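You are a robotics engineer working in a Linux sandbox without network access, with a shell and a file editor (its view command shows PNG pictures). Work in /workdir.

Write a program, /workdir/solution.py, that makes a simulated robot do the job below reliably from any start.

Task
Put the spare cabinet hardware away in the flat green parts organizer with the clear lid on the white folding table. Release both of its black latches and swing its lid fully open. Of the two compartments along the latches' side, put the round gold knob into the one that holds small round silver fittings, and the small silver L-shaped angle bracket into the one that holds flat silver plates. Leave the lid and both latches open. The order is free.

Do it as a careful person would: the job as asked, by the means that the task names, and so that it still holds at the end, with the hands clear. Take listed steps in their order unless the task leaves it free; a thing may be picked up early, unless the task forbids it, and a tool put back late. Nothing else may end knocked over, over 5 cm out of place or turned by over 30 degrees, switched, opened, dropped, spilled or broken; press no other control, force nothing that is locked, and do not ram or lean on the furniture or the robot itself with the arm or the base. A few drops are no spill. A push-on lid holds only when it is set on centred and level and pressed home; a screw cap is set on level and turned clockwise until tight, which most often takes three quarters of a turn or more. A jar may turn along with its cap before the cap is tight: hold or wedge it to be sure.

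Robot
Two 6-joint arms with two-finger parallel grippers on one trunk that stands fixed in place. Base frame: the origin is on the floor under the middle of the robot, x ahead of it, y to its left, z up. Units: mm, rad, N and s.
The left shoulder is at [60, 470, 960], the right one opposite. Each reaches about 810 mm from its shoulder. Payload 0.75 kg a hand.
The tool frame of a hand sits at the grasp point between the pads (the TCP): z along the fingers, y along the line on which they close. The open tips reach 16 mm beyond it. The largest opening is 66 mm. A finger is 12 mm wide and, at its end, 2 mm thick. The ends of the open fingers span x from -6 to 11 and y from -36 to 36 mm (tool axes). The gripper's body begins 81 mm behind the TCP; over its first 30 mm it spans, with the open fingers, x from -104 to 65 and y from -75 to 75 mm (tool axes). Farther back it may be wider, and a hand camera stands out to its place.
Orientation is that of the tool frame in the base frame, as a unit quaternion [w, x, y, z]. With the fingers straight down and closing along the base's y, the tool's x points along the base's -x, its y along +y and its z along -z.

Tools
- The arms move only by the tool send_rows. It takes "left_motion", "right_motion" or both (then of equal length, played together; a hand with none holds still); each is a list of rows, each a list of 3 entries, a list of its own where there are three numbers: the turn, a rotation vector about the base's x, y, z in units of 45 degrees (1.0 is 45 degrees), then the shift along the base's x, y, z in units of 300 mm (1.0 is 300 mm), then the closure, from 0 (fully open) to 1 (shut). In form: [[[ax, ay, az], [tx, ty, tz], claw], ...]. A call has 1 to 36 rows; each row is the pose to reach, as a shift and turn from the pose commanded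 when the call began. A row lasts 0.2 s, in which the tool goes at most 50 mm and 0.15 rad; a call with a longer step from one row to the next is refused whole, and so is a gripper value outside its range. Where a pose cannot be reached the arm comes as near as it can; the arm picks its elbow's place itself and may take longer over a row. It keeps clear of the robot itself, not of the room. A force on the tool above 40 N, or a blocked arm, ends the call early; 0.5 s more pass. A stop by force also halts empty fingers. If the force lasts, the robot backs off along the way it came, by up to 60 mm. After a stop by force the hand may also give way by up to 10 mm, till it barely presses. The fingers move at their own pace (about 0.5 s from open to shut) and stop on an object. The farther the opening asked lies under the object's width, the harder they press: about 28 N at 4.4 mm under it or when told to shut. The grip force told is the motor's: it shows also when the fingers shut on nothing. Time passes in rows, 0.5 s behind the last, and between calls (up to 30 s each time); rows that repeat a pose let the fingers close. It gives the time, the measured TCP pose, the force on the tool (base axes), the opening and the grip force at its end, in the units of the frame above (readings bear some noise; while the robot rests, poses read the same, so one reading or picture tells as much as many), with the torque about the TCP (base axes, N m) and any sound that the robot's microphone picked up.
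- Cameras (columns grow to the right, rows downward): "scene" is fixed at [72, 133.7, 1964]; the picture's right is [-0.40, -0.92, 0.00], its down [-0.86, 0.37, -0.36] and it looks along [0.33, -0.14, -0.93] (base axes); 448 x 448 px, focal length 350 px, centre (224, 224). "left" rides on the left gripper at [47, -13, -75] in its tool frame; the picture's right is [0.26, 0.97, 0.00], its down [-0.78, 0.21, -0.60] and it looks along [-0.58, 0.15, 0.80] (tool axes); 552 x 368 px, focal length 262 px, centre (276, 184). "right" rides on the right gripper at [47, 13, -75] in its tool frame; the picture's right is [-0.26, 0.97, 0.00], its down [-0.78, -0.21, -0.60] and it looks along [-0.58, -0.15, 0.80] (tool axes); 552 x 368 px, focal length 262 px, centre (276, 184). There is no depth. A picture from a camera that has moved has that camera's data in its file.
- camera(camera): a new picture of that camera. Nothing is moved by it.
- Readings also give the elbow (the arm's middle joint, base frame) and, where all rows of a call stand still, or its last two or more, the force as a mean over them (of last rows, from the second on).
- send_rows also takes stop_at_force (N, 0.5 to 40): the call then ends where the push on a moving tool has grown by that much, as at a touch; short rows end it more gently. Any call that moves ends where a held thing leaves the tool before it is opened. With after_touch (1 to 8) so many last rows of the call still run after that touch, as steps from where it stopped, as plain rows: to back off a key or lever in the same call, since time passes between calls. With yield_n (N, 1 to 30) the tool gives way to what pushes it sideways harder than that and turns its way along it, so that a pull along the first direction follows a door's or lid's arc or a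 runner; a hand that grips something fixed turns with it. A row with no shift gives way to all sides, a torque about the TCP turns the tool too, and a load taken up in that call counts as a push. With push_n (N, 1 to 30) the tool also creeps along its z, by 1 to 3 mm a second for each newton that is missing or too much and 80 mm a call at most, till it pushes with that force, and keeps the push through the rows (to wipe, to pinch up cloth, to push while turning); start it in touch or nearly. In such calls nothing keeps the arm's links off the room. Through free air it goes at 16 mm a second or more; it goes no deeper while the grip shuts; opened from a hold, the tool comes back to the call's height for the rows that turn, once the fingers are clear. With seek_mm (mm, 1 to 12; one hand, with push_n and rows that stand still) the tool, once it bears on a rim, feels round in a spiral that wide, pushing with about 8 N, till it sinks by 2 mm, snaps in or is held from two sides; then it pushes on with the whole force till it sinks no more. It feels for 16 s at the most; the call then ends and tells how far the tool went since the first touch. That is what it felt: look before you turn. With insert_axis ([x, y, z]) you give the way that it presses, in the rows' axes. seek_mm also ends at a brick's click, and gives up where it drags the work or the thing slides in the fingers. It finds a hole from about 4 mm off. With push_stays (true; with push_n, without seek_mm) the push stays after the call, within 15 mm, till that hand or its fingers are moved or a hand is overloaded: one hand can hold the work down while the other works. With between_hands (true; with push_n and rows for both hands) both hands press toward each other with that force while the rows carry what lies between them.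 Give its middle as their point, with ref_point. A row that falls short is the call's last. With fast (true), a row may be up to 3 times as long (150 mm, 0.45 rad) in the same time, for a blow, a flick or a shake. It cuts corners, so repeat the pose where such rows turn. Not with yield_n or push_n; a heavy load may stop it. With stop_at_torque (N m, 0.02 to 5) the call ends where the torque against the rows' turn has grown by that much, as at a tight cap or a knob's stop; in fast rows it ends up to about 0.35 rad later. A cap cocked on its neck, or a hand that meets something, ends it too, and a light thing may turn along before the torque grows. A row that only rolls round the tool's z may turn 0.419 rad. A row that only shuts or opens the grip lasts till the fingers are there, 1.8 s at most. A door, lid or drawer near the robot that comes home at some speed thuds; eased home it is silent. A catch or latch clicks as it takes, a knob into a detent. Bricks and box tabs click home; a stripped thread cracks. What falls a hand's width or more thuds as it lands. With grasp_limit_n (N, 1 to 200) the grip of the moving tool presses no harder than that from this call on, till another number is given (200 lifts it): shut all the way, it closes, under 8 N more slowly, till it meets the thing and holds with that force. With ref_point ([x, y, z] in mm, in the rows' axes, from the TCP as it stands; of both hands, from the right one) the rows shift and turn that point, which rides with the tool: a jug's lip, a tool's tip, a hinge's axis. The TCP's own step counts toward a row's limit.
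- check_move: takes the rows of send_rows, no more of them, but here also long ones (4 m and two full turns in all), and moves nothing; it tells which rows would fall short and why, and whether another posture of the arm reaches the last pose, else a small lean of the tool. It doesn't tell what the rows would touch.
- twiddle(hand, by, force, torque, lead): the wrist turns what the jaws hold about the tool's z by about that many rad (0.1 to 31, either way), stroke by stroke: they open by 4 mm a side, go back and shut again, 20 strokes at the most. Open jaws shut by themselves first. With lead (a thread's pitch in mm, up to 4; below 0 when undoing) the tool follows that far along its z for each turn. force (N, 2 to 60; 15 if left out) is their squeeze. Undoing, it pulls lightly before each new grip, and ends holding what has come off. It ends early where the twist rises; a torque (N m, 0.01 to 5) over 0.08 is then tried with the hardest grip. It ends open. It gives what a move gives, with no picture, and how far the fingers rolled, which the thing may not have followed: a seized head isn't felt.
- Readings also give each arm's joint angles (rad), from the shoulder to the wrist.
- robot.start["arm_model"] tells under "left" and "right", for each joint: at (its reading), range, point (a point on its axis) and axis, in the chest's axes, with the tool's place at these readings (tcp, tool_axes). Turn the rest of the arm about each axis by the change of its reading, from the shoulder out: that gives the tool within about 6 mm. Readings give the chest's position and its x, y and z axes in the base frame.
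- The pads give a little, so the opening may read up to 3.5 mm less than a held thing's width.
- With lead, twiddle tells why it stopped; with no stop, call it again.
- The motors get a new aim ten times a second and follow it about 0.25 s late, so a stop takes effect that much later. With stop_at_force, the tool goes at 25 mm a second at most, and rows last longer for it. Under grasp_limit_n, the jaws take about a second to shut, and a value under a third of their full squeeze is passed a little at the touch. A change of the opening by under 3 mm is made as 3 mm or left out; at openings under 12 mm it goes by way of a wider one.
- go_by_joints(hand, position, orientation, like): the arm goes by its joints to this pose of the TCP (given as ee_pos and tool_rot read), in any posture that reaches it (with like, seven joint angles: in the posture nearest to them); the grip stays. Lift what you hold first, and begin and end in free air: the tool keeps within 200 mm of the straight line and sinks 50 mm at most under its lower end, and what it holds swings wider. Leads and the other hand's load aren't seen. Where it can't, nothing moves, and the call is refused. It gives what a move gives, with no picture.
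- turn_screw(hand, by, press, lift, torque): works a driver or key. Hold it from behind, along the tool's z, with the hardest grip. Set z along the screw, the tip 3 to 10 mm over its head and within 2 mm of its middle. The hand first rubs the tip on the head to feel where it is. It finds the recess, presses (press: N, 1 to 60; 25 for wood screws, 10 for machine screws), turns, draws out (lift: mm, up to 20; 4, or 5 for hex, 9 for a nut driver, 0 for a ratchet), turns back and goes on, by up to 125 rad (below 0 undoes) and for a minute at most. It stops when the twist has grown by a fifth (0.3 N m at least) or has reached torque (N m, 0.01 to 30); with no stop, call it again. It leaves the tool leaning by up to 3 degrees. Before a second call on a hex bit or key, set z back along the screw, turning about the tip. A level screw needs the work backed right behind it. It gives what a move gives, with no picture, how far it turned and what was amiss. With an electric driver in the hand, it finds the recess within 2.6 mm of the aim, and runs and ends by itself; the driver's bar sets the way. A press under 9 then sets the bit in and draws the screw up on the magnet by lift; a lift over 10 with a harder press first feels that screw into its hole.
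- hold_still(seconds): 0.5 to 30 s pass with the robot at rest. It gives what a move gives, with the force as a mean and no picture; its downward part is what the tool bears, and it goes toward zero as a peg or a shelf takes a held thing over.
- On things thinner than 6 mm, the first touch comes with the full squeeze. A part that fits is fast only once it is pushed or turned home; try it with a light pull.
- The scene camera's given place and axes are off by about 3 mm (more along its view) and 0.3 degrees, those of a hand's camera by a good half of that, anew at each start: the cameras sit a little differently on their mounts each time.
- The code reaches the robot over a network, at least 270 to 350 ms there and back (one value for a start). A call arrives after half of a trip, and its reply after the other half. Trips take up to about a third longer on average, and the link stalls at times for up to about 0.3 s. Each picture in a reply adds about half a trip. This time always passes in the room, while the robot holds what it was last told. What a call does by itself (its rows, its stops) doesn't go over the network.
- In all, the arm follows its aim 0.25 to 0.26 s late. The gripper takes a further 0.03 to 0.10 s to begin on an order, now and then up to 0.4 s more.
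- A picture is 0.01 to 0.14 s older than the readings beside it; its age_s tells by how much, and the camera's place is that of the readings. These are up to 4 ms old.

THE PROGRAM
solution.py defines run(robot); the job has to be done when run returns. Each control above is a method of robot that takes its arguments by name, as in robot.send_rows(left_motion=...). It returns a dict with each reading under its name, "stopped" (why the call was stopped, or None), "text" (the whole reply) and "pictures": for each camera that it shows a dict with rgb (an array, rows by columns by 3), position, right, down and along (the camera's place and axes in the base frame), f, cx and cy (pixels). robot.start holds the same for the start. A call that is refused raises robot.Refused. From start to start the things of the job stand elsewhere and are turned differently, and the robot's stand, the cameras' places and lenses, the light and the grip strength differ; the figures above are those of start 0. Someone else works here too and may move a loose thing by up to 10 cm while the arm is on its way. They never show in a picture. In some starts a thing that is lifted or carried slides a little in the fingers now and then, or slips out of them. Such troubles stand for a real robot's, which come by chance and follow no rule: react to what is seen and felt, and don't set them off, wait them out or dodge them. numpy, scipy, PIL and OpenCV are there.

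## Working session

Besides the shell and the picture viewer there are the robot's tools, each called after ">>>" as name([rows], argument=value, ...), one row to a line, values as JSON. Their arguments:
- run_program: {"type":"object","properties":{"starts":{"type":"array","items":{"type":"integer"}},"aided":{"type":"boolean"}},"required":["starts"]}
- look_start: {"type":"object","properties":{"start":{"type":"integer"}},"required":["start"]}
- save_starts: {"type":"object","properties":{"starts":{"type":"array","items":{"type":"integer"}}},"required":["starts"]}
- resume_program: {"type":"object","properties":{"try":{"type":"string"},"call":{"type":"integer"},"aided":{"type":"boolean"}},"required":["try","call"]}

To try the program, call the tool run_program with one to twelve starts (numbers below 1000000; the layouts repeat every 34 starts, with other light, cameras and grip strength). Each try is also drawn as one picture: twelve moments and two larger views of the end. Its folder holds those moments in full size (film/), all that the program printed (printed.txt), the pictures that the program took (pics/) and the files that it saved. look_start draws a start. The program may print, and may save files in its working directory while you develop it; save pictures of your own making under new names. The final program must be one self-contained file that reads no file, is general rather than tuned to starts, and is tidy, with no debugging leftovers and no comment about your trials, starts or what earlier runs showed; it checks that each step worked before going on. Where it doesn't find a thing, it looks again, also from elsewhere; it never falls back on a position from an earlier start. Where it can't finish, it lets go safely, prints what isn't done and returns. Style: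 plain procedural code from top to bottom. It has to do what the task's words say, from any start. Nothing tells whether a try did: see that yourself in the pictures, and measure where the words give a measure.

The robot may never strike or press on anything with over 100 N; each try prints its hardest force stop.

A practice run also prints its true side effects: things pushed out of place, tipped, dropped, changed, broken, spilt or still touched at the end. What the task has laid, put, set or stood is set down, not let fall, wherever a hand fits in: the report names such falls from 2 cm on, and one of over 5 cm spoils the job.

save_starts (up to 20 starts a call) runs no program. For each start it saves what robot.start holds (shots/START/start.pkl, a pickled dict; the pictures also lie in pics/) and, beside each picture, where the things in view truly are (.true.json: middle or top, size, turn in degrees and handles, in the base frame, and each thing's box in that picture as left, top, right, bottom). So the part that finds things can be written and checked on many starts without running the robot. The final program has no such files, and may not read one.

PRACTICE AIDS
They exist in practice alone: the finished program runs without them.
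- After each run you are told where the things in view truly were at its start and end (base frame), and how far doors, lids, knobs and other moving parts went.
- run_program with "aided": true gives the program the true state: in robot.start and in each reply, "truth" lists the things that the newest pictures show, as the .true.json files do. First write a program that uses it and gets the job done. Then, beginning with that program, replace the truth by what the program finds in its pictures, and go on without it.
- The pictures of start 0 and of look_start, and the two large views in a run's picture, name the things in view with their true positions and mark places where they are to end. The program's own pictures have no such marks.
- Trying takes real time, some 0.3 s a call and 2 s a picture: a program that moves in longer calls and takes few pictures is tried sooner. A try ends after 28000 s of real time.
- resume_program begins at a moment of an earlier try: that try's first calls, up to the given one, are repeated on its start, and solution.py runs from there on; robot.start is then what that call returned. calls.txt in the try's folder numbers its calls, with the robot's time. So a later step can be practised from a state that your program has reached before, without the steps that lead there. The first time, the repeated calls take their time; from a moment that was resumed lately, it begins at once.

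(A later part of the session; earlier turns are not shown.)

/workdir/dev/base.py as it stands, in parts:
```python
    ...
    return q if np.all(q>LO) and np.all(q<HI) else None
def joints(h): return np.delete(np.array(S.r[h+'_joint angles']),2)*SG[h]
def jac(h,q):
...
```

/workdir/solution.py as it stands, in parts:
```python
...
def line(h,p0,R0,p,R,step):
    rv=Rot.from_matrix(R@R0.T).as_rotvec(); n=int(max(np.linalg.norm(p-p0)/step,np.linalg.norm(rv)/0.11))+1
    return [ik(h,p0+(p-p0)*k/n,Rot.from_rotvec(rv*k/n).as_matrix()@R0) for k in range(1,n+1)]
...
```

View /workdir/dev/m.png

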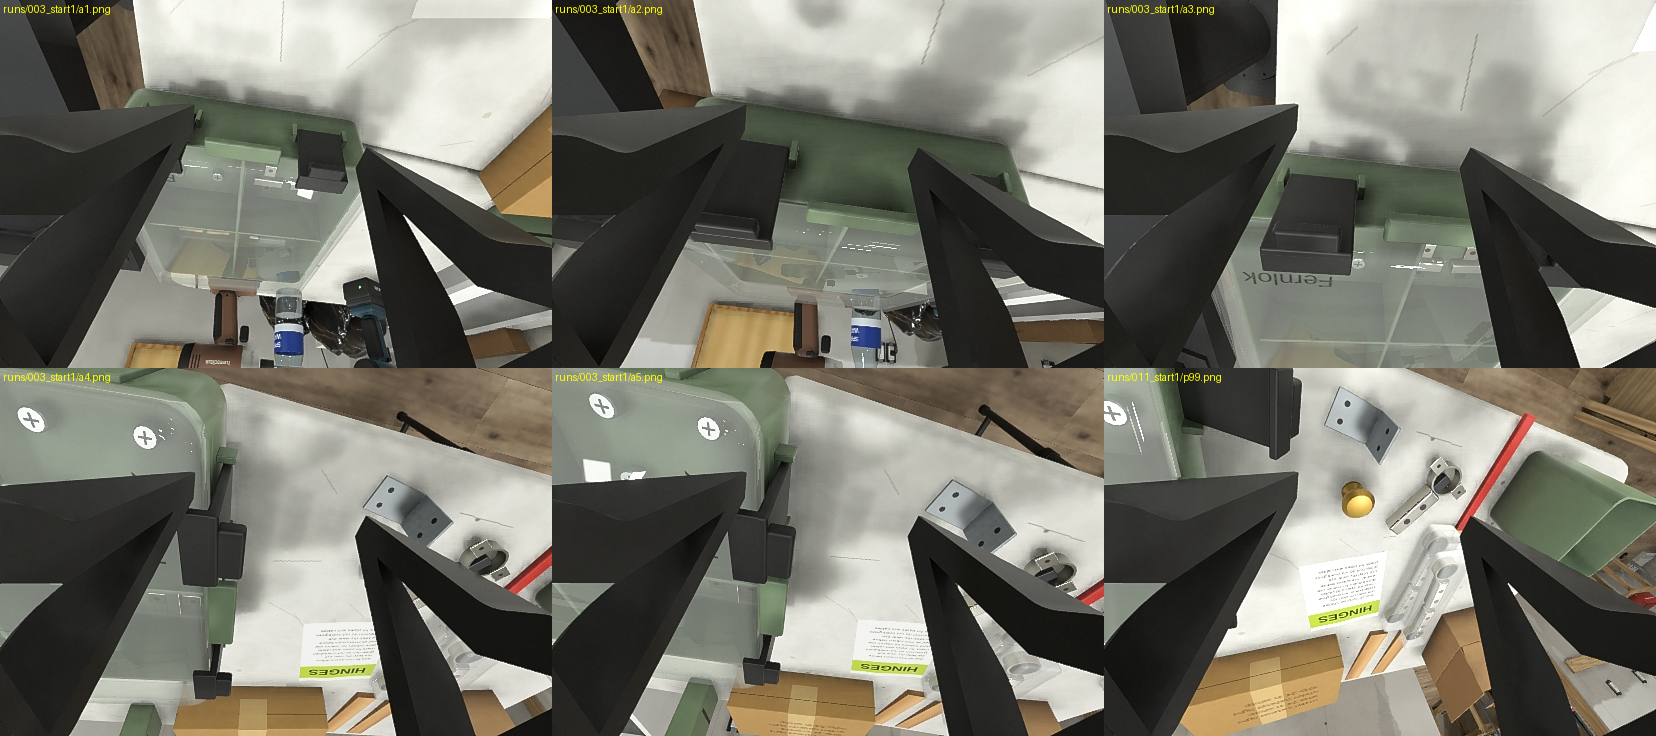

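```bash
mkdir -p /workdir/src; cd /workdir/src; cat > 1_core.py <<'EOF'
"""Open the parts organizer and put the knob and the angle bracket away in it.

Lengths are in mm. The organizer's frame has its origin on the floor under the
middle of the shut lid, u pointing out of the latches' side, and v = Z x u.
"""
from types import SimpleNamespace

import cv2
import numpy as np
from scipy.spatial.transform import Rotation

X, Y, Z = np.eye(3)
HANDS = ("left", "right")
OTHER = {"left": "right", "right": "left"}
TABLE = 880.0
now = SimpleNamespace()


class Trouble(Exception):
    """A step could not be done."""


# ---------------------------------------------------------------- geometry

def unit(v):
    v = np.asarray(v, float)
    return v / np.linalg.norm(v, axis=-1, keepdims=True)


def norm(v):
    return np.linalg.norm(v, axis=-1)


def turn(axis, angle):
    """Rotation matrices about unit axes; both arguments broadcast."""
    vec = np.asarray(axis, float) * np.asarray(angle, float)[..., None]
    return Rotation.from_rotvec(vec.reshape(-1, 3)).as_matrix().reshape(vec.shape + (3,))


def rotvec(R):
    return Rotation.from_matrix(R.reshape(-1, 3, 3)).as_rotvec().reshape(R.shape[:-1])


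def apply(R, v):
    return np.einsum("...ij,...j->...i", R, v)


def inverse(R):
    return np.swapaxes(R, -1, -2)


def grid(*values):
    """Every combination of the values, as one flat array for each argument."""
    return [g.ravel() for g in np.meshgrid(*values, indexing="ij")]


def attitudes(most, step, rolls):
    """Tool orientations that lean up to `most` degrees from straight down."""
    found = []
    for tilt in np.radians(np.arange(0, most + 1, step)):
        count = max(1, int(2 * np.pi * np.sin(tilt) / np.radians(step)))
        heading, roll = grid(np.arange(count) * 2 * np.pi / count, np.arange(rolls) * 2 * np.pi / rolls)
        found.append(turn(apply(turn(Z, heading), X), tilt) @ turn(Z, roll) @ turn(Y, np.pi))
    return np.concatenate(found)


def tilt_of(R):
    return np.degrees(np.arccos(np.clip(-R[..., 2, 2], -1, 1)))


def box(origin, axes, low, high):
    low, high = np.array(low, float), np.array(high, float)
    return origin + axes @ (low + high) / 2, axes, (high - low) / 2


def box_gap(points, boxes):
    """Signed distance from the points to the nearest box."""
    gap = np.full(points.shape[:-1], 1e3)
    for centre, axes, half in boxes:
        out = np.abs((points - centre) @ axes) - half
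        gap = np.minimum(gap, norm(np.maximum(out, 0)) + np.minimum(out.max(-1), 0))
    return gap


# ---------------------------------------------------------------- the arms

SHOULDER = {"left": np.array([60.0, 470, 960]), "right": np.array([60.0, -470, 960])}
JOINT_SIGN = {"left": np.array([-1, 1, 1, -1, 1, -1]), "right": np.ones(6)}
JOINT_LOW = np.array([-2.9, -1.7, 0.42, -2.9, 0.2, -2.95])
JOINT_HIGH = np.array([2.9, 1.17, 2.9, 2.9, 2.15, 2.95])
UPPER_ARM, CRANK, FOREARM, HAND = np.hypot(300, 60), np.arctan2(60, 300), 300.0, 200.0
# A joint comes to rest SAG beyond its command, less PLAY in the way it last moved.
SAG = np.array([2, 13, 9, -4, -2, 3]) * 1e-3
PLAY = np.array([4, 18, 15, 4, 8, 6]) * 1e-3
# Spheres (x, y, z, radius) that fill one shut finger, and the rest of the hand.
FINGER = np.array([
    [2.5, 1, 11, 4], [-1, 3, 1, 5], [6, 3, 1, 5], [-3, 5, -10, 6.5], [8, 5, -10, 6.5],
    [-5, 7.5, -20, 8], [11, 7.5, -20, 8], [-6, 10, -33, 11], [14, 10, -33, 11],
    [-6, 12.5, -48, 13], [17, 12.5, -48, 13], [-1, 13, -68, 13], [13, 13, -68, 13]])
PALM = np.array(
    [[x, y, -89, 13] for x in (-9, 22) for y in range(-64, 65, 16)]
    + [[x, y, -122, 24] for x in (-88, -66, -42) for y in (-6, 6)]
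    + [[-4, -12, -118, 28], [-4, 12, -118, 28], [35, 0, -100, 20], [48, 13, -76, 20],
       [0, 0, -155, 36], [0, 0, -180, 36], [0, 0, -205, 38]], float)
FINGERS = 2 * len(FINGER)
TIP = np.array([2.5, 0, 15])


def forward(hand, q):
    """Tool position, tool orientation and elbow, as the motors tell them."""
    q = np.asarray(q, float)
    waist = turn(Z, q[..., 0])
    elbow = SHOULDER[hand] + UPPER_ARM * (waist @ turn(Y, q[..., 1] + CRANK))[..., 2]
    fore = waist @ turn(Y, q[..., 1] + q[..., 2] - np.pi / 2)
    R = fore @ turn(X, q[..., 3]) @ turn(Y, q[..., 4]) @ turn(X, q[..., 5]) @ turn(Y, np.pi / 2)
    return elbow + FOREARM * fore[..., 0] + HAND * R[..., 2], R, elbow


def true_pose(hand, q):
    """Tool pose corrected by what the hand's camera has shown of the arm's error."""
    p, R, _ = forward(hand, q)
    return p + now.offset[hand], R @ now.skew[hand]


def solve(hand, p, R):
    """Joint angles that put the tool at true poses; NaN where there are none."""
    R = R @ now.skew[hand].T
    w = p - now.offset[hand] - HAND * R[..., 2] - SHOULDER[hand]
    cosine = (norm(w) ** 2 - UPPER_ARM ** 2 - FOREARM ** 2) / (2 * UPPER_ARM * FOREARM)
    bend = np.arccos(np.clip(cosine, -1, 1))
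    waist = np.arctan2(w[..., 1], w[..., 0])
    lift = (np.arctan2(norm(w[..., :2]), w[..., 2])
            - np.arctan2(FOREARM * np.sin(bend), UPPER_ARM + FOREARM * np.cos(bend)))
    M = inverse(turn(Z, waist) @ turn(Y, lift + bend - np.pi / 2)) @ R @ turn(Y, -np.pi / 2)
    q = np.stack([waist, lift - CRANK, bend + CRANK, np.arctan2(M[..., 1, 0], -M[..., 2, 0]),
                  np.arccos(np.clip(M[..., 0, 0], -1, 1)), np.arctan2(M[..., 0, 1], M[..., 0, 2])], -1)
    return np.where(within_limits(q)[..., None], q, np.nan)


def within_limits(q):
    return np.all((q > JOINT_LOW) & (q < JOINT_HIGH), -1)


def continuous(q):
    """Whether paths of joint angles (..., step, joint) are complete and have no jumps."""
    return np.all(np.abs(np.diff(q, axis=-2)) < 0.9, (-1, -2))


def joints(hand):
    return np.delete(np.array(now.reading[hand + "_joint angles"]), 2) * JOINT_SIGN[hand]


def pose(hand):
    return true_pose(hand, joints(hand))


def width(hand):
    return now.reading[hand + "_width"]


def hand_spheres(hand, opening):
    finger = FINGER + [0, opening / 2, 0, 0]
    palm = PALM * [1, 1 if hand == "right" else -1, 1, 1]
    return np.concatenate([finger, finger * [1, -1, 1, 1], palm])


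def body(hand, q, opening):
    """Centres and radii of spheres that fill the hand and the arm."""
    p, R = true_pose(hand, q)
    elbow, wrist = forward(hand, q)[2][..., None, :], (p - HAND * R[..., 2])[..., None, :]
    own, along = hand_spheres(hand, opening), np.linspace(0, 1, 8)[1:, None]
    centres = [p[..., None, :] + own[:, :3] @ inverse(R), wrist + along * (elbow - wrist),
               elbow + along[:5] * (SHOULDER[hand] - elbow)]
    return np.concatenate(centres, -2), np.concatenate([own[:, 3], np.full(12, 36.0)])


def room_gap(hand, q, opening, boxes, first=0):
    """Clearance between boxes and the arm, from its sphere number `first` on."""
    centres, radii = body(hand, q, opening)
    return (box_gap(centres[..., first:, :], boxes) - radii[first:]).min(-1)


def arm_gap(hand, q, opening, other):
    """Clearance between the arm and the spheres of the other one."""
    centres, radii = body(hand, q, opening)
    square = (centres ** 2).sum(-1)[..., None] + (other[0] ** 2).sum(-1) - 2 * centres @ other[0].T
    return (np.sqrt(np.maximum(square, 0)) - radii[:, None] - other[1]).min((-1, -2))


def other_arm(hand):
    return body(OTHER[hand], joints(OTHER[hand]), width(OTHER[hand]))


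# ---------------------------------------------------------------- moving

def send(hand, path, claw=None, **options):
    """Command the joint angles of `path`, in as many rows as they need."""
    claw = now.claw[hand] if claw is None else claw
    now.claw[hand] = claw
    steps, last = [], now.aim[hand]
    for q in path:
        p, R, _ = forward(hand, np.linspace(last, q, 9))
        size = max(norm(np.diff(p, axis=0)).max() / 46, norm(rotvec(R[1:] @ inverse(R[:-1]))).max() / 0.14)
        steps += list(np.linspace(last, q, int(8 * size) + 2)[1:])
        last = q
    for i in range(0, len(steps), 36):
        p0, R0, _ = forward(hand, now.aim[hand])
        p, R, _ = forward(hand, steps[i:i + 36])
        rows = [[(a / (np.pi / 4)).tolist(), (b / 300).tolist(), float(claw)]
                for a, b in zip(rotvec(R @ R0.T), p - p0)]
        now.reading = now.robot.send_rows(**{hand + "_motion": rows}, **options)
        now.aim[hand] = steps[i:i + 36][-1]
        if now.reading["stopped"] or "push_n" in options:
            now.adrift[hand] = True
        if now.reading["stopped"]:
            now.aim[hand] = joints(hand) - SAG
            return False
    return True


def follow(hand, path, claw=None, **options):
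    """Move through joint angles, leading each joint by its play."""
    last = joints(hand)
    lead, led = now.aim[hand] - last, []
    for q in path:
        moves = np.abs(q - last) > 0.002
        lead = np.where(moves, np.sign(q - last) * PLAY - SAG, lead)
        last = np.where(moves, q, last)
        led.append(q + lead)
    return send(hand, led, claw, **options)


def settle(hand, q, tolerance=1.5):
    """Take out what is left between the joints and their goal."""
    for _ in range(2):
        if norm(forward(hand, q)[0] - forward(hand, joints(hand))[0]) < tolerance:
            break
        error, lead = q - joints(hand), now.aim[hand] - joints(hand) + SAG
        taut = np.sign(error) * lead > 0.4 * PLAY
        step = np.where(taut, error, error + np.sign(error) * 0.8 * PLAY - lead)
        send(hand, [now.aim[hand] + np.where(np.abs(error) < 0.0015, 0, step)])


def anchor(hand):
    """In free air, make the command known again after a stop or a push has shifted it."""
    if now.adrift[hand]:
        q = np.clip(joints(hand) - SAG, JOINT_LOW, JOINT_HIGH)
        p, R, _ = forward(hand, q)
        now.reading = now.robot.go_by_joints(
            hand=hand, position=p.tolist(), orientation=np.roll(Rotation.from_matrix(R).as_quat(), 1).tolist(),
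            like=np.insert(q * JOINT_SIGN[hand], 2, 0).tolist())
        now.aim[hand], now.adrift[hand] = q, False


def straight(hand, p, R=None, step=25.0):
    """Joint angles along a straight line from where the tool is, as far as they exist."""
    p0, R0 = pose(hand)
    vec = np.zeros(3) if R is None else rotvec(R @ R0.T)
    count = int(max(norm(p - p0) / step, norm(vec) / 0.1)) + 1
    share = np.linspace(0, 1, count + 1)[1:]
    path = solve(hand, p0 + share[:, None] * (p - p0), turn(vec, share) @ R0)
    return path[np.isfinite(path[:, 0])]


def path_gap(hand, a, b, opening, boxes, count):
    """Least clearance on straight moves of the joints from a to b."""
    q = np.moveaxis(np.linspace(*np.broadcast_arrays(a, b), count), 0, -2)
    return np.minimum(room_gap(hand, q, opening, boxes), arm_gap(hand, q, opening, other_arm(hand)) - 15).min(-1)


def path_cost(hand, a, b, loaded):
    q = np.moveaxis(np.linspace(*np.broadcast_arrays(a, b), 6), 0, -2)
    p, R = true_pose(hand, q)
    risk = loaded * (np.maximum(p[..., 2] - 1020, 0) / 40 + np.maximum(now.edge - p[..., 0], 0) / 10)
    return (norm(np.diff(p, axis=-2)) * (1 + risk[..., 1:])).sum(-1) + 120 * norm(b - a)


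def route(hand, goal, opening, boxes, loaded=False):
    """Joint angles of a short way to the goal that keeps clear of the boxes and the other arm."""
    start, random = joints(hand), np.random.default_rng(0)
    ends = path_gap(hand, np.array([start, goal]), np.array([start, goal]), opening, boxes, 1)
    need_a, need_b = np.minimum(ends - 4, 22)
    if path_gap(hand, start, goal, opening, boxes, 40) > min(need_a, need_b):
        return [goal]
    for spread in (0.6, 1.2, 2.0):
        via = start + np.clip(random.uniform(-0.3, 1.3, (400, 1)), 0, 1) * (goal - start)
        via += random.normal(size=(400, 6)) * random.uniform(0.1, spread, (400, 1)) * [.3, .4, .4, .3, .4, .3]
        via = via[within_limits(via)]
        via = via[path_gap(hand, via, via, opening, boxes, 1) > 25][:120]
        if not len(via):
            continue
        first = via[path_gap(hand, start, via, opening, boxes, 14) > need_a]
        second = via[path_gap(hand, via, goal, opening, boxes, 14) > need_b]
        if not len(first) or not len(second):
            continue
        i, j = grid(range(len(first)), range(len(second)))
        cost = (path_cost(hand, start, first, loaded)[i] + path_cost(hand, first[i], second[j], loaded)
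                + path_cost(hand, second, goal, loaded)[j])
        for k in np.argsort(cost)[:150]:
            a, b = first[i[k]], second[j[k]]
            if (path_gap(hand, a, b, opening, boxes, 30) > 22 and path_gap(hand, start, a, opening, boxes, 40) > need_a
                    and path_gap(hand, b, goal, opening, boxes, 40) > need_b):
                return [a, b, goal]
    raise Trouble(f"the {hand} arm has no clear way")
EOF
cat > x_aid.py <<'EOF'

# ======== dev helpers
import pickle, time
from PIL import Image
np.set_printoptions(precision=1, suppress=True, linewidth=170)
def truth(r,name):
    t=r.get('truth') or []
    if isinstance(t,dict): t=t['things']
    for x in t:
        if x['name']==name: return x
def parts(r):
    return [(x['name'][10:],x.get('now')) if 'now' in x else (x['centre'][:2],x['yaw']) for x in r['truth'] if x['name'].startswith('organizer ') or x['name']=='parts organizer']
def true_org(r):
    l=truth(r,'organizer lid'); a=np.array(l['axis']); u=unit([-a[1],a[0],0])
    o=np.array(l['pivot'])+161*u; o[2]=0
    return o,np.column_stack([u,np.cross(Z,u),Z])
def snap(c,name):
    r=dict(now.robot.camera(camera=c))
    r['state']={k:v for k,v in now.reading.items() if k not in('pictures','text','truth')}
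    pickle.dump(r,open(name+'.pkl','wb')); Image.fromarray(r['pictures'][c]['rgb']).save(name+'.png')
    return r
def begin(robot):
    now.robot, now.reading = robot, robot.start
    now.offset={h:np.zeros(3) for h in HANDS}; now.skew={h:np.eye(3) for h in HANDS}
    now.aim={h:joints(h) for h in HANDS}; now.claw={h:0. for h in HANDS}; now.adrift={h:False for h in HANDS}; now.edge=260
def tell(h,tag=''):
    p,R=pose(h); t=now.reading['text']
    print(tag,h,'t',now.reading['t'],'tip',now.axes.T@(p+R@TIP-now.origin),'F',now.reading[h+'_force'],'w',width(h),now.reading['stopped'] or '', '' if t.startswith('t:') else t.split('t: ')[0], [l for l in t.split('\n') if 'sound' in l] or '')
EOF
python3 - <<'EOF'
import sys,pickle,time
src=open('1_core.py').read()+open('x_aid.py').read()
exec(src)
class Rb: start=pickle.load(open('../shots/1/start.pkl','rb'))
begin(Rb)
for h in HANDS:
    print(pose(h), joints(h), solve(h,*pose(h)), forward(h,joints(h))[2])
A=attitudes(50,7.5,18); print(A.shape)
t=time.time(); q=solve('left',np.array([400,50,990.]),A); print(time.time()-t,np.isfinite(q[:,0]).sum())
EOF
```

```text
(array([ 300.6,  469.9, 1157.1]), array([[-1., -0., -0.],
       [-0.,  1.,  0.],
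       [ 0.,  0., -1.]])) [-0.  -0.3  1.6  0.   1.9 -0. ] [-0.  -0.3  1.6  0.   1.9 -0. ] [  18.   470.1 1263. ]
(array([ 300.7, -469.9, 1158.7]), array([[-1., -0., -0.],
       [-0.,  1., -0.],
       [ 0., -0., -1.]])) [ 0.  -0.3  1.6 -0.   1.9 -0. ] [ 0.  -0.3  1.6 -0.   1.9 -0. ] [  17.4 -470.1 1263. ]
(2214, 3, 3)
0.0016813278198242188 1199
```

```bash
cd /workdir/src; cat > 3_plan.py <<'EOF'


# ---------------------------------------------------------------- the organizer and its neighbours

LID_TOP, RIM, FLOOR = 975.0, 952.0, 884.0
LID_HINGE, LATCH_HINGE = np.array([-161.0, 0, 954]), np.array([157.7, 0, 925])
LATCH_V, LATCH_LIP = 65.0, 144.0


def at(u, v, z):
    """Base coordinates of points given in the organizer's frame."""
    return now.origin + np.stack(np.broadcast_arrays(u, v, z), -1) @ now.axes.T


def lid_frame(angle):
    """Origin and axes that carry the shut lid's coordinates to where it is at this angle."""
    R = turn(-Y, np.radians(angle))
    return at(*(LID_HINGE - R @ LID_HINGE)), now.axes @ R


def lid_boxes(angle):
    frame = lid_frame(angle)
    return [box(*frame, [-163, -120, 953], [156, 120, LID_TOP]), box(*frame, [150, -30, 959], [170, 30, 963])]


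def case_boxes():
    return [box(now.origin, now.axes, [-166, -121, TABLE], [153, 121, RIM])]


def latch_boxes():
    found = []
    for side in (-1, 1):
        low, high = ([150, -20, 920], [213, 20, 965]) if now.unlatched[side] else ([144, -20, 920], [171, 20, 978])
        found.append(box(at(0, side * LATCH_V, 0), now.axes, low, high))
    return found


def neighbour_boxes():
    found = [box(np.zeros(3), np.eye(3), [-2000, -2000, 0], [2000, 2000, TABLE])]
    if now.driver is not None:
        found += [box(*now.driver, [-66, -34, 1034], [100, 34, 1104]), box(*now.driver, [100, -8, 1062], [165, 8, 1080]),
                  box(*now.driver, [-56, -40, TABLE], [66, 40, 945]), box(*now.driver, [-40, -28, 945], [45, 28, 1034])]
    return found


def all_boxes():
    return neighbour_boxes() + case_boxes() + latch_boxes() + lid_boxes(now.lid)


def strain(q):
    """Cost of a posture: a nearly straight arm reads large false forces."""
    return 40 * np.maximum(0.85 - q[..., 2], 0)


def on_tip(point, R):
    """Tool position that puts the lowest corner of the shut fingertips at a point."""
    sink = 4.5 * np.abs(R[..., 2, 0]) + 2 * np.abs(R[..., 2, 1])
    return point - apply(R, TIP) + sink[..., None] * Z


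def first_that(cost, test, size=60, most=3000):
    """Index of the cheapest candidate that passes a test, which takes indices in batches."""
    order = np.argsort(cost)[:min(most, np.isfinite(cost).sum())]
    for i in range(0, len(order), size):
        passed = order[i:i + size][test(order[i:i + size])]
        if len(passed):
            return passed[0]
    return None


# ---------------------------------------------------------------- latches

PULL = 115.0


def pull_poses(tip, R, travel):
    """Poses that sweep the fingertips outward from `tip`, by turning the hand about its wrist."""
    wrist = tip - (HAND + TIP[2]) * R[..., 2]
    tips = tip + np.asarray(travel, float)[:, None] * now.axes[:, 0]
    axis = np.cross(R[..., None, :, 2], unit(tips - wrist[..., None, :]))
    swept = turn(unit(axis + 1e-12), np.arcsin(norm(axis))) @ R[..., None, :, :]
    return on_tip(tips, swept), swept


def plan_latch(side, worker):
    """Choose how one hand pulls a latch while the other presses on the lid behind it."""
    u, holder, tip = now.axes[:, 0], OTHER[worker], at(LATCH_LIP - 14, side * LATCH_V, LID_TOP)
    R = attitudes(53, 7.5, 18)
    p, swept = pull_poses(tip, R, np.linspace(0, PULL, 5))
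    q = solve(worker, np.concatenate([p[:, :1] + 30 * Z, p], 1), np.concatenate([swept[:, :1], swept], 1))
    lead = np.degrees(np.arctan2(R[..., 2] @ u, -R[:, 2, 2]))
    cost = (0.5 * tilt_of(R) + 1.5 * np.maximum(-8 - lead, 0) + 0.5 * np.maximum(lead, 0) + strain(q).max(1)
            + 2 * np.abs(q[:, 0, 5] - joints(worker)[5]))
    cost[~continuous(q)] = np.inf
    k = first_that(cost, lambda i: (room_gap(worker, q[i], 0, neighbour_boxes()).min(1) > 22)
                   & (room_gap(worker, q[i], 0, all_boxes(), FINGERS).min(1) > 12))
    if k is None:
        return None
    centres, radii = body(worker, q[k, [0, 3, 5, 5]], 0)
    centres[3] -= 70 * u
    busy = centres.reshape(-1, 3), np.tile(radii, 4)
    hold_R = attitudes(60, 10, 12)
    hold_u, hold_v, j = grid([-130, -80, -30], np.arange(-100, 101, 25), range(len(hold_R)))
    hold_p = on_tip(at(hold_u, hold_v, LID_TOP), hold_R[j])
    hold_q = solve(holder, hold_p[:, None] + [30 * Z, 0 * u, 35 * u], hold_R[j][:, None])
    askew = np.degrees(np.arctan2(np.abs(hold_v - side * LATCH_V), LATCH_LIP - hold_u))
    hold_cost = (0.4 * tilt_of(hold_R[j]) + 0.06 * askew ** 2 + strain(hold_q).max(1)
                 + 2 * np.abs(hold_q[:, 0, 5] - joints(holder)[5]))
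    hold_cost[~continuous(hold_q)] = np.inf
    m = first_that(hold_cost, lambda i: (room_gap(holder, hold_q[i], 0, neighbour_boxes()).min(1) > 22)
                   & (room_gap(holder, hold_q[i], 0, all_boxes(), FINGERS).min(1) > 12)
                   & (arm_gap(holder, hold_q[i], 0, busy).min(1) > 25))
    if m is None:
        return None
    return SimpleNamespace(cost=cost[k] + hold_cost[m], side=side, worker=worker, R=R[k], holder=holder,
                           hold_R=hold_R[j[m]], hold_at=(hold_u[m], hold_v[m]), lead=lead[k], q=q[k], hq=hold_q[m])
EOF
cat > x_off.py <<'EOF'
import json
def layout(i):
    class Rb: start=pickle.load(open(f'/workdir/shots/{i}/start.pkl','rb'))
    begin(Rb)
    r={'truth':json.load(open(f'/workdir/shots/{i}/pics/000_scene.true.json'))['things']}
    now.origin,now.axes=true_org(r); now.unlatched={-1:False,1:False}; now.lid=0
    d=truth(r,'impact driver')
    now.driver=None
    if d: now.driver=(np.array(d['centre'][:2]+[0.]),turn(Z,np.radians(d['yaw'])))
    elif i==4: now.driver=(np.array([480,-250,0.]),turn(Z,np.radians(10)))
    return r
EOF
python3 - <<'EOF'
import time
exec(''.join(open(f).read() for f in('1_core.py','3_plan.py','x_aid.py','x_off.py')))
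for i in range(34):
    layout(i); t=time.time(); out=[]
    for s in(-1,1):
        ps=[p for p in (plan_latch(s,w) for w in HANDS) if p]
        if not ps: out.append('NONE'); continue
        p=min(ps,key=lambda p:p.cost)
        out.append('%5s c%3.0f tilt%3.0f lead%4.0f q3 %.2f| hold %s tilt%3.0f q3 %.2f'%(p.worker,p.cost,tilt_of(p.R),p.lead,p.q[:,2].min(),tuple(map(int,p.hold_at)),tilt_of(p.hold_R),p.hq[:,2].min()))
    print(i,'%4.0f'%np.degrees(np.arctan2(now.axes[1,0],now.axes[0,0])),'  ||  '.join(out),'%.1fs'%(time.time()-t))
EOF
```

```text
0   88  left c 20 tilt 38 lead  -5 q3 0.88| hold (-130, -50) tilt  0 q3 0.91  ||   left c  5 tilt  8 lead  -4 q3 0.84| hold (-130, 75) tilt  0 q3 1.50 1.7s
1   94  left c 22 tilt 23 lead  -6 q3 0.87| hold (-80, -25) tilt 10 q3 1.16  ||   left c  5 tilt  0 lead  -0 q3 0.90| hold (-130, 100) tilt  0 q3 1.63 2.4s
2   83  left c 50 tilt 45 lead -12 q3 0.46| hold (-80, -50) tilt  0 q3 0.83  ||   left c 19 tilt 30 lead  -5 q3 0.83| hold (-130, 75) tilt  0 q3 1.62 0.9s
3   39 right c111 tilt 23 lead  20 q3 0.87| hold (-130, 100) tilt 60 q3 0.67  ||   left c 38 tilt 53 lead  -2 q3 0.59| hold (-130, 75) tilt  0 q3 1.84 0.4s
4 -110 right c  8 tilt  8 lead  -6 q3 0.76| hold (-130, -75) tilt  0 q3 1.21  ||  right c 27 tilt 38 lead  -8 q3 0.91| hold (-130, 50) tilt 20 q3 0.90 1.0s
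5   93  left c 34 tilt 45 lead -11 q3 0.84| hold (-130, -50) tilt 10 q3 0.97  ||   left c 12 tilt 23 lead  -5 q3 0.85| hold (-130, 75) tilt  0 q3 1.41 0.8s
6 -171 right c 33 tilt 45 lead  -9 q3 0.63| hold (-130, -75) tilt  0 q3 0.93  ||  right c 20 tilt 23 lead  -4 q3 0.92| hold (-130, 50) tilt 20 q3 0.86 0.6s
7  -96 NONE  ||  NONE 1.1s
8 -100 NONE  ||  NONE 1.1s
9   97  left c 33 tilt 45 lead  -5 q3 0.85| hold (-130, -50) tilt 20 q3 0.87  ||   left c 10 tilt 15 lead  -9 q3 0.90| hold (-130, 75) tilt  0 q3 1.21 0.9s
10 -174  left c 30 tilt 45 lead   0 q3 0.80| hold (-80, -50) tilt 10 q3 0.91  ||  right c 96 tilt  0 lead  -0 q3 1.90| hold (-80, -75) tilt 60 q3 0.59 0.5s
11  -95 right c  6 tilt  8 lead   3 q3 1.13| hold (-130, -75) tilt  0 q3 1.47  ||  NONE 2.4s
12 -168 right c 37 tilt 45 lead -11 q3 0.63| hold (-80, -75) tilt  0 q3 1.33  ||  right c 19 tilt 23 lead  -5 q3 0.90| hold (-80, 50) tilt 10 q3 0.91 0.6s
13  -93 NONE  ||  NONE 0.9s
14   85  left c 16 tilt 23 lead  -2 q3 0.78| hold (-130, -50) tilt  0 q3 0.83  ||   left c  1 tilt  0 lead  -0 q3 0.99| hold (-130, 75) tilt  0 q3 1.38 2.1s
15  164  left c 17 tilt  8 lead  -2 q3 0.90| hold (-130, -50) tilt 30 q3 0.97  ||   left c 22 tilt 38 lead  -7 q3 0.96| hold (-80, 50) tilt  0 q3 0.92 1.1s
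16   95  left c 39 tilt 45 lead  -2 q3 0.73| hold (-130, -50) tilt 20 q3 0.85  ||   left c  9 tilt 15 lead  -9 q3 0.84| hold (-130, 75) tilt  0 q3 1.09 0.9s
17  119  left c 37 tilt 38 lead -10 q3 0.78| hold (-130, -50) tilt 30 q3 0.88  ||   left c 20 tilt 15 lead -13 q3 0.83| hold (-130, 50) tilt 10 q3 0.88 1.2s
18 -160 right c 32 tilt 45 lead  -9 q3 0.67| hold (-80, -75) tilt  0 q3 1.11  ||  right c 23 tilt 23 lead  -8 q3 0.90| hold (-80, 50) tilt 20 q3 0.94 0.8s
19   90  left c  9 tilt 15 lead  -8 q3 0.99| hold (-130, -50) tilt  0 q3 0.88  ||   left c  1 tilt  0 lead  -0 q3 1.19| hold (-130, 75) tilt  0 q3 1.44 2.0s
20 -179  left c 23 tilt 30 lead  -8 q3 1.00| hold (-80, -50) tilt 10 q3 0.78  ||   left c 58 tilt 53 lead -22 q3 0.60| hold (-80, 75) tilt  0 q3 1.04 0.6s
21   86  left c 30 tilt 45 lead  -4 q3 0.87| hold (-130, -25) tilt  0 q3 0.82  ||   left c  8 tilt 15 lead  -7 q3 0.92| hold (-130, 75) tilt  0 q3 1.35 1.2s
22  -82 NONE  ||  NONE 1.0s
23 -174  left c 18 tilt 23 lead  -6 q3 0.96| hold (-80, -50) tilt 10 q3 0.82  ||   left c 40 tilt 45 lead -10 q3 0.51| hold (-80, 75) tilt  0 q3 1.07 0.8s
24  -85 NONE  ||  NONE 0.8s
25  179  left c 20 tilt 15 lead  -0 q3 0.90| hold (-80, -75) tilt 30 q3 0.87  ||   left c 24 tilt 45 lead  -7 q3 0.88| hold (-80, 75) tilt  0 q3 0.99 0.9s
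26  -39 NONE  ||  NONE 0.8s
27   90  left c 27 tilt 30 lead  -8 q3 0.87| hold (-130, -50) tilt 20 q3 0.81  ||   left c  4 tilt  0 lead  -0 q3 0.76| hold (-130, 75) tilt  0 q3 0.97 0.3s
28  -84 right c 28 tilt 53 lead   2 q3 1.60| hold (-130, -75) tilt  0 q3 1.09  ||  NONE 0.5s
29  108  left c 13 tilt  8 lead  -7 q3 0.86| hold (-130, -50) tilt 10 q3 0.77  ||   left c  1 tilt  0 lead  -0 q3 1.10| hold (-130, 50) tilt  0 q3 1.19 2.0s
30  101  left c 24 tilt 23 lead  -8 q3 0.86| hold (-130, -75) tilt 30 q3 0.89  ||   left c  1 tilt  0 lead  -0 q3 0.85| hold (-130, 75) tilt  0 q3 1.02 1.9s
31   84  left c 34 tilt 45 lead  -2 q3 0.94| hold (-80, -50) tilt 20 q3 0.83  ||   left c  8 tilt  8 lead  -3 q3 0.76| hold (-130, 75) tilt  0 q3 1.17 1.6s
32   94  left c 20 tilt 23 lead  -6 q3 0.93| hold (-130, -25) tilt 10 q3 0.87  ||   left c  2 tilt  0 lead  -0 q3 0.99| hold (-130, 50) tilt  0 q3 1.21 2.0s
33  179  left c 17 tilt 15 lead  -8 q3 0.93| hold (-80, -75) tilt 20 q3 0.93  ||   left c 24 tilt 45 lead  -6 q3 0.88| hold (-80, 75) tilt  0 q3 1.10 0.8s
```

```bash
cd /workdir/src; cat > 4_act.py <<'EOF'


def travel(hand, goal, claw=None, loaded=False):
    """Take the arm through free air to joint angles."""
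    for _ in range(3):
        anchor(hand)
        opening = width(hand) if claw is None else max(width(hand), 66 * (1 - claw))
        way = [joints(hand)] + route(hand, goal, opening, all_boxes(), loaded)
        path = np.concatenate([np.linspace(a, b, 4)[1:] for a, b in zip(way, way[1:])])
        if follow(hand, path, claw):
            return
        tell(hand, 'travel stopped')
    raise Trouble(f"the {hand} arm is stopped on its way")


def reach(hand, p, R=None, claw=None, step=25.0, exact=False, **options):
    """Move the tool in a straight line."""
    path = straight(hand, p, R, step)
    if not len(path):
        return False
    arrived = follow(hand, path, claw, **options)
    if arrived and exact:
        settle(hand, path[-1])
    return arrived
EOF
cat > /workdir/dev/e12.py <<'EOF'

def refresh(name):
    r=snap('scene',name); now.origin,now.axes=true_org(r); print(name,parts(r)); return r
def run(robot):
    begin(robot); r=robot.start
    now.origin,now.axes=true_org(r); now.unlatched={-1:False,1:False}; now.lid=0
    d=truth(r,'impact driver'); now.driver=(np.array(d['centre'][:2]+[0.]),turn(Z,np.radians(d['yaw']))) if d else None
    home={h:joints(h) for h in HANDS}; print(parts(r))
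    for side in (1,-1):
        p=min([p for p in (plan_latch(side,w) for w in HANDS) if p],key=lambda p:p.cost)
        w,h=p.worker,p.holder; print('side',side,w,tilt_of(p.R),p.lead,p.hold_at,tilt_of(p.hold_R))
        travel(h,p.hq[0],1); tell(h,'hover')
        travel(w,p.q[0],1); settle(w,p.q[0]); tell(w,'hover')
        reach(h,on_tip(at(*p.hold_at,LID_TOP+6),p.hold_R),p.hold_R); tell(h,'low')
        send(h,[now.aim[h]]*8,push_n=18,push_stays=True,insert_axis=[0,0,-1]); tell(h,'press')
        tip=at(LATCH_LIP-14,side*LATCH_V,LID_TOP)
        reach(w,on_tip(tip+8*Z,p.R),p.R,exact=True); tell(w,'low')
        reach(w,on_tip(tip-8*Z,p.R),p.R,step=5); tell(w,'down')
        for s in range(20,121,10):
            P,Rs=pull_poses(tip-8*Z,p.R,[s-5,s]); q=solve(w,P,Rs)
            if not np.isfinite(q).all(): print('no ik'); break
            send(w,q+(now.aim[w]-solve(w,*[x[0] for x in pull_poses(tip-8*Z,p.R,[0 if s==20 else s-10])])))
            tell(w,s); 
            hp,hR=pose(h); print('       holder',now.axes.T@(hp+hR@TIP-now.origin),now.reading[h+'_force'], parts(snap(w,'l%d_%d'%(side,s))) if s%30==0 else '')
            if now.reading['stopped']: break
        reach(w,pose(w)[0]+50*Z); tell(w,'up')
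        reach(h,pose(h)[0]+50*Z); tell(h,'up')
        anchor(h); tell(h,'anchored'); print((now.aim[h]-joints(h))*1000)
        now.unlatched[side]=True
        refresh('s%d'%side)
    R=attitudes(85,10,12); R=R[(tilt_of(R)>55)&(R[...,2]@now.axes[:,0]<-0.6)]
    pts=np.array([at(200,0,990),at(190,0,948),at(157,0,948)]+[lid_frame(a)[0]+lid_frame(a)[1]@[157,0,955] for a in (5,10,15,20,25,30)])
    best=None
    for w in HANDS:
        q=solve(w,pts-apply(R,TIP)[:,None],R[:,None]); cost=strain(q).max(1)+20*R[...,2]@now.axes[:,0]+10*np.abs(R[:,2,1])+2*np.abs(q[:,0,5]-joints(w)[5]); cost[~continuous(q)]=np.inf
        k=first_that(cost,lambda i:room_gap(w,q[i],0,neighbour_boxes()+latch_boxes()).min(1)>8)
        if k is not None and(best is None or cost[k]<best[0]): best=cost[k],w,q[k],R[k]
    _,w,q,R=best; print(w,R[:,2])
    travel(OTHER[w],home[OTHER[w]]); travel(w,q[0],1)
    follow(w,q[1:2]); settle(w,q[1]); follow(w,q[2:3]); tell(w,'under')
    for k in (4,6,8):
        follow(w,q[k-1:k+1]); tell(w,k); print(parts(snap(w,'lift%d'%k)))
    follow(w,q[7:4:-1]); tell(w,'lowered'); print(parts(snap('scene','low')))
EOF
cat 1_core.py 3_plan.py 4_act.py x_aid.py ../dev/e12.py > ../solution.py
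```

```text
(no output)
```

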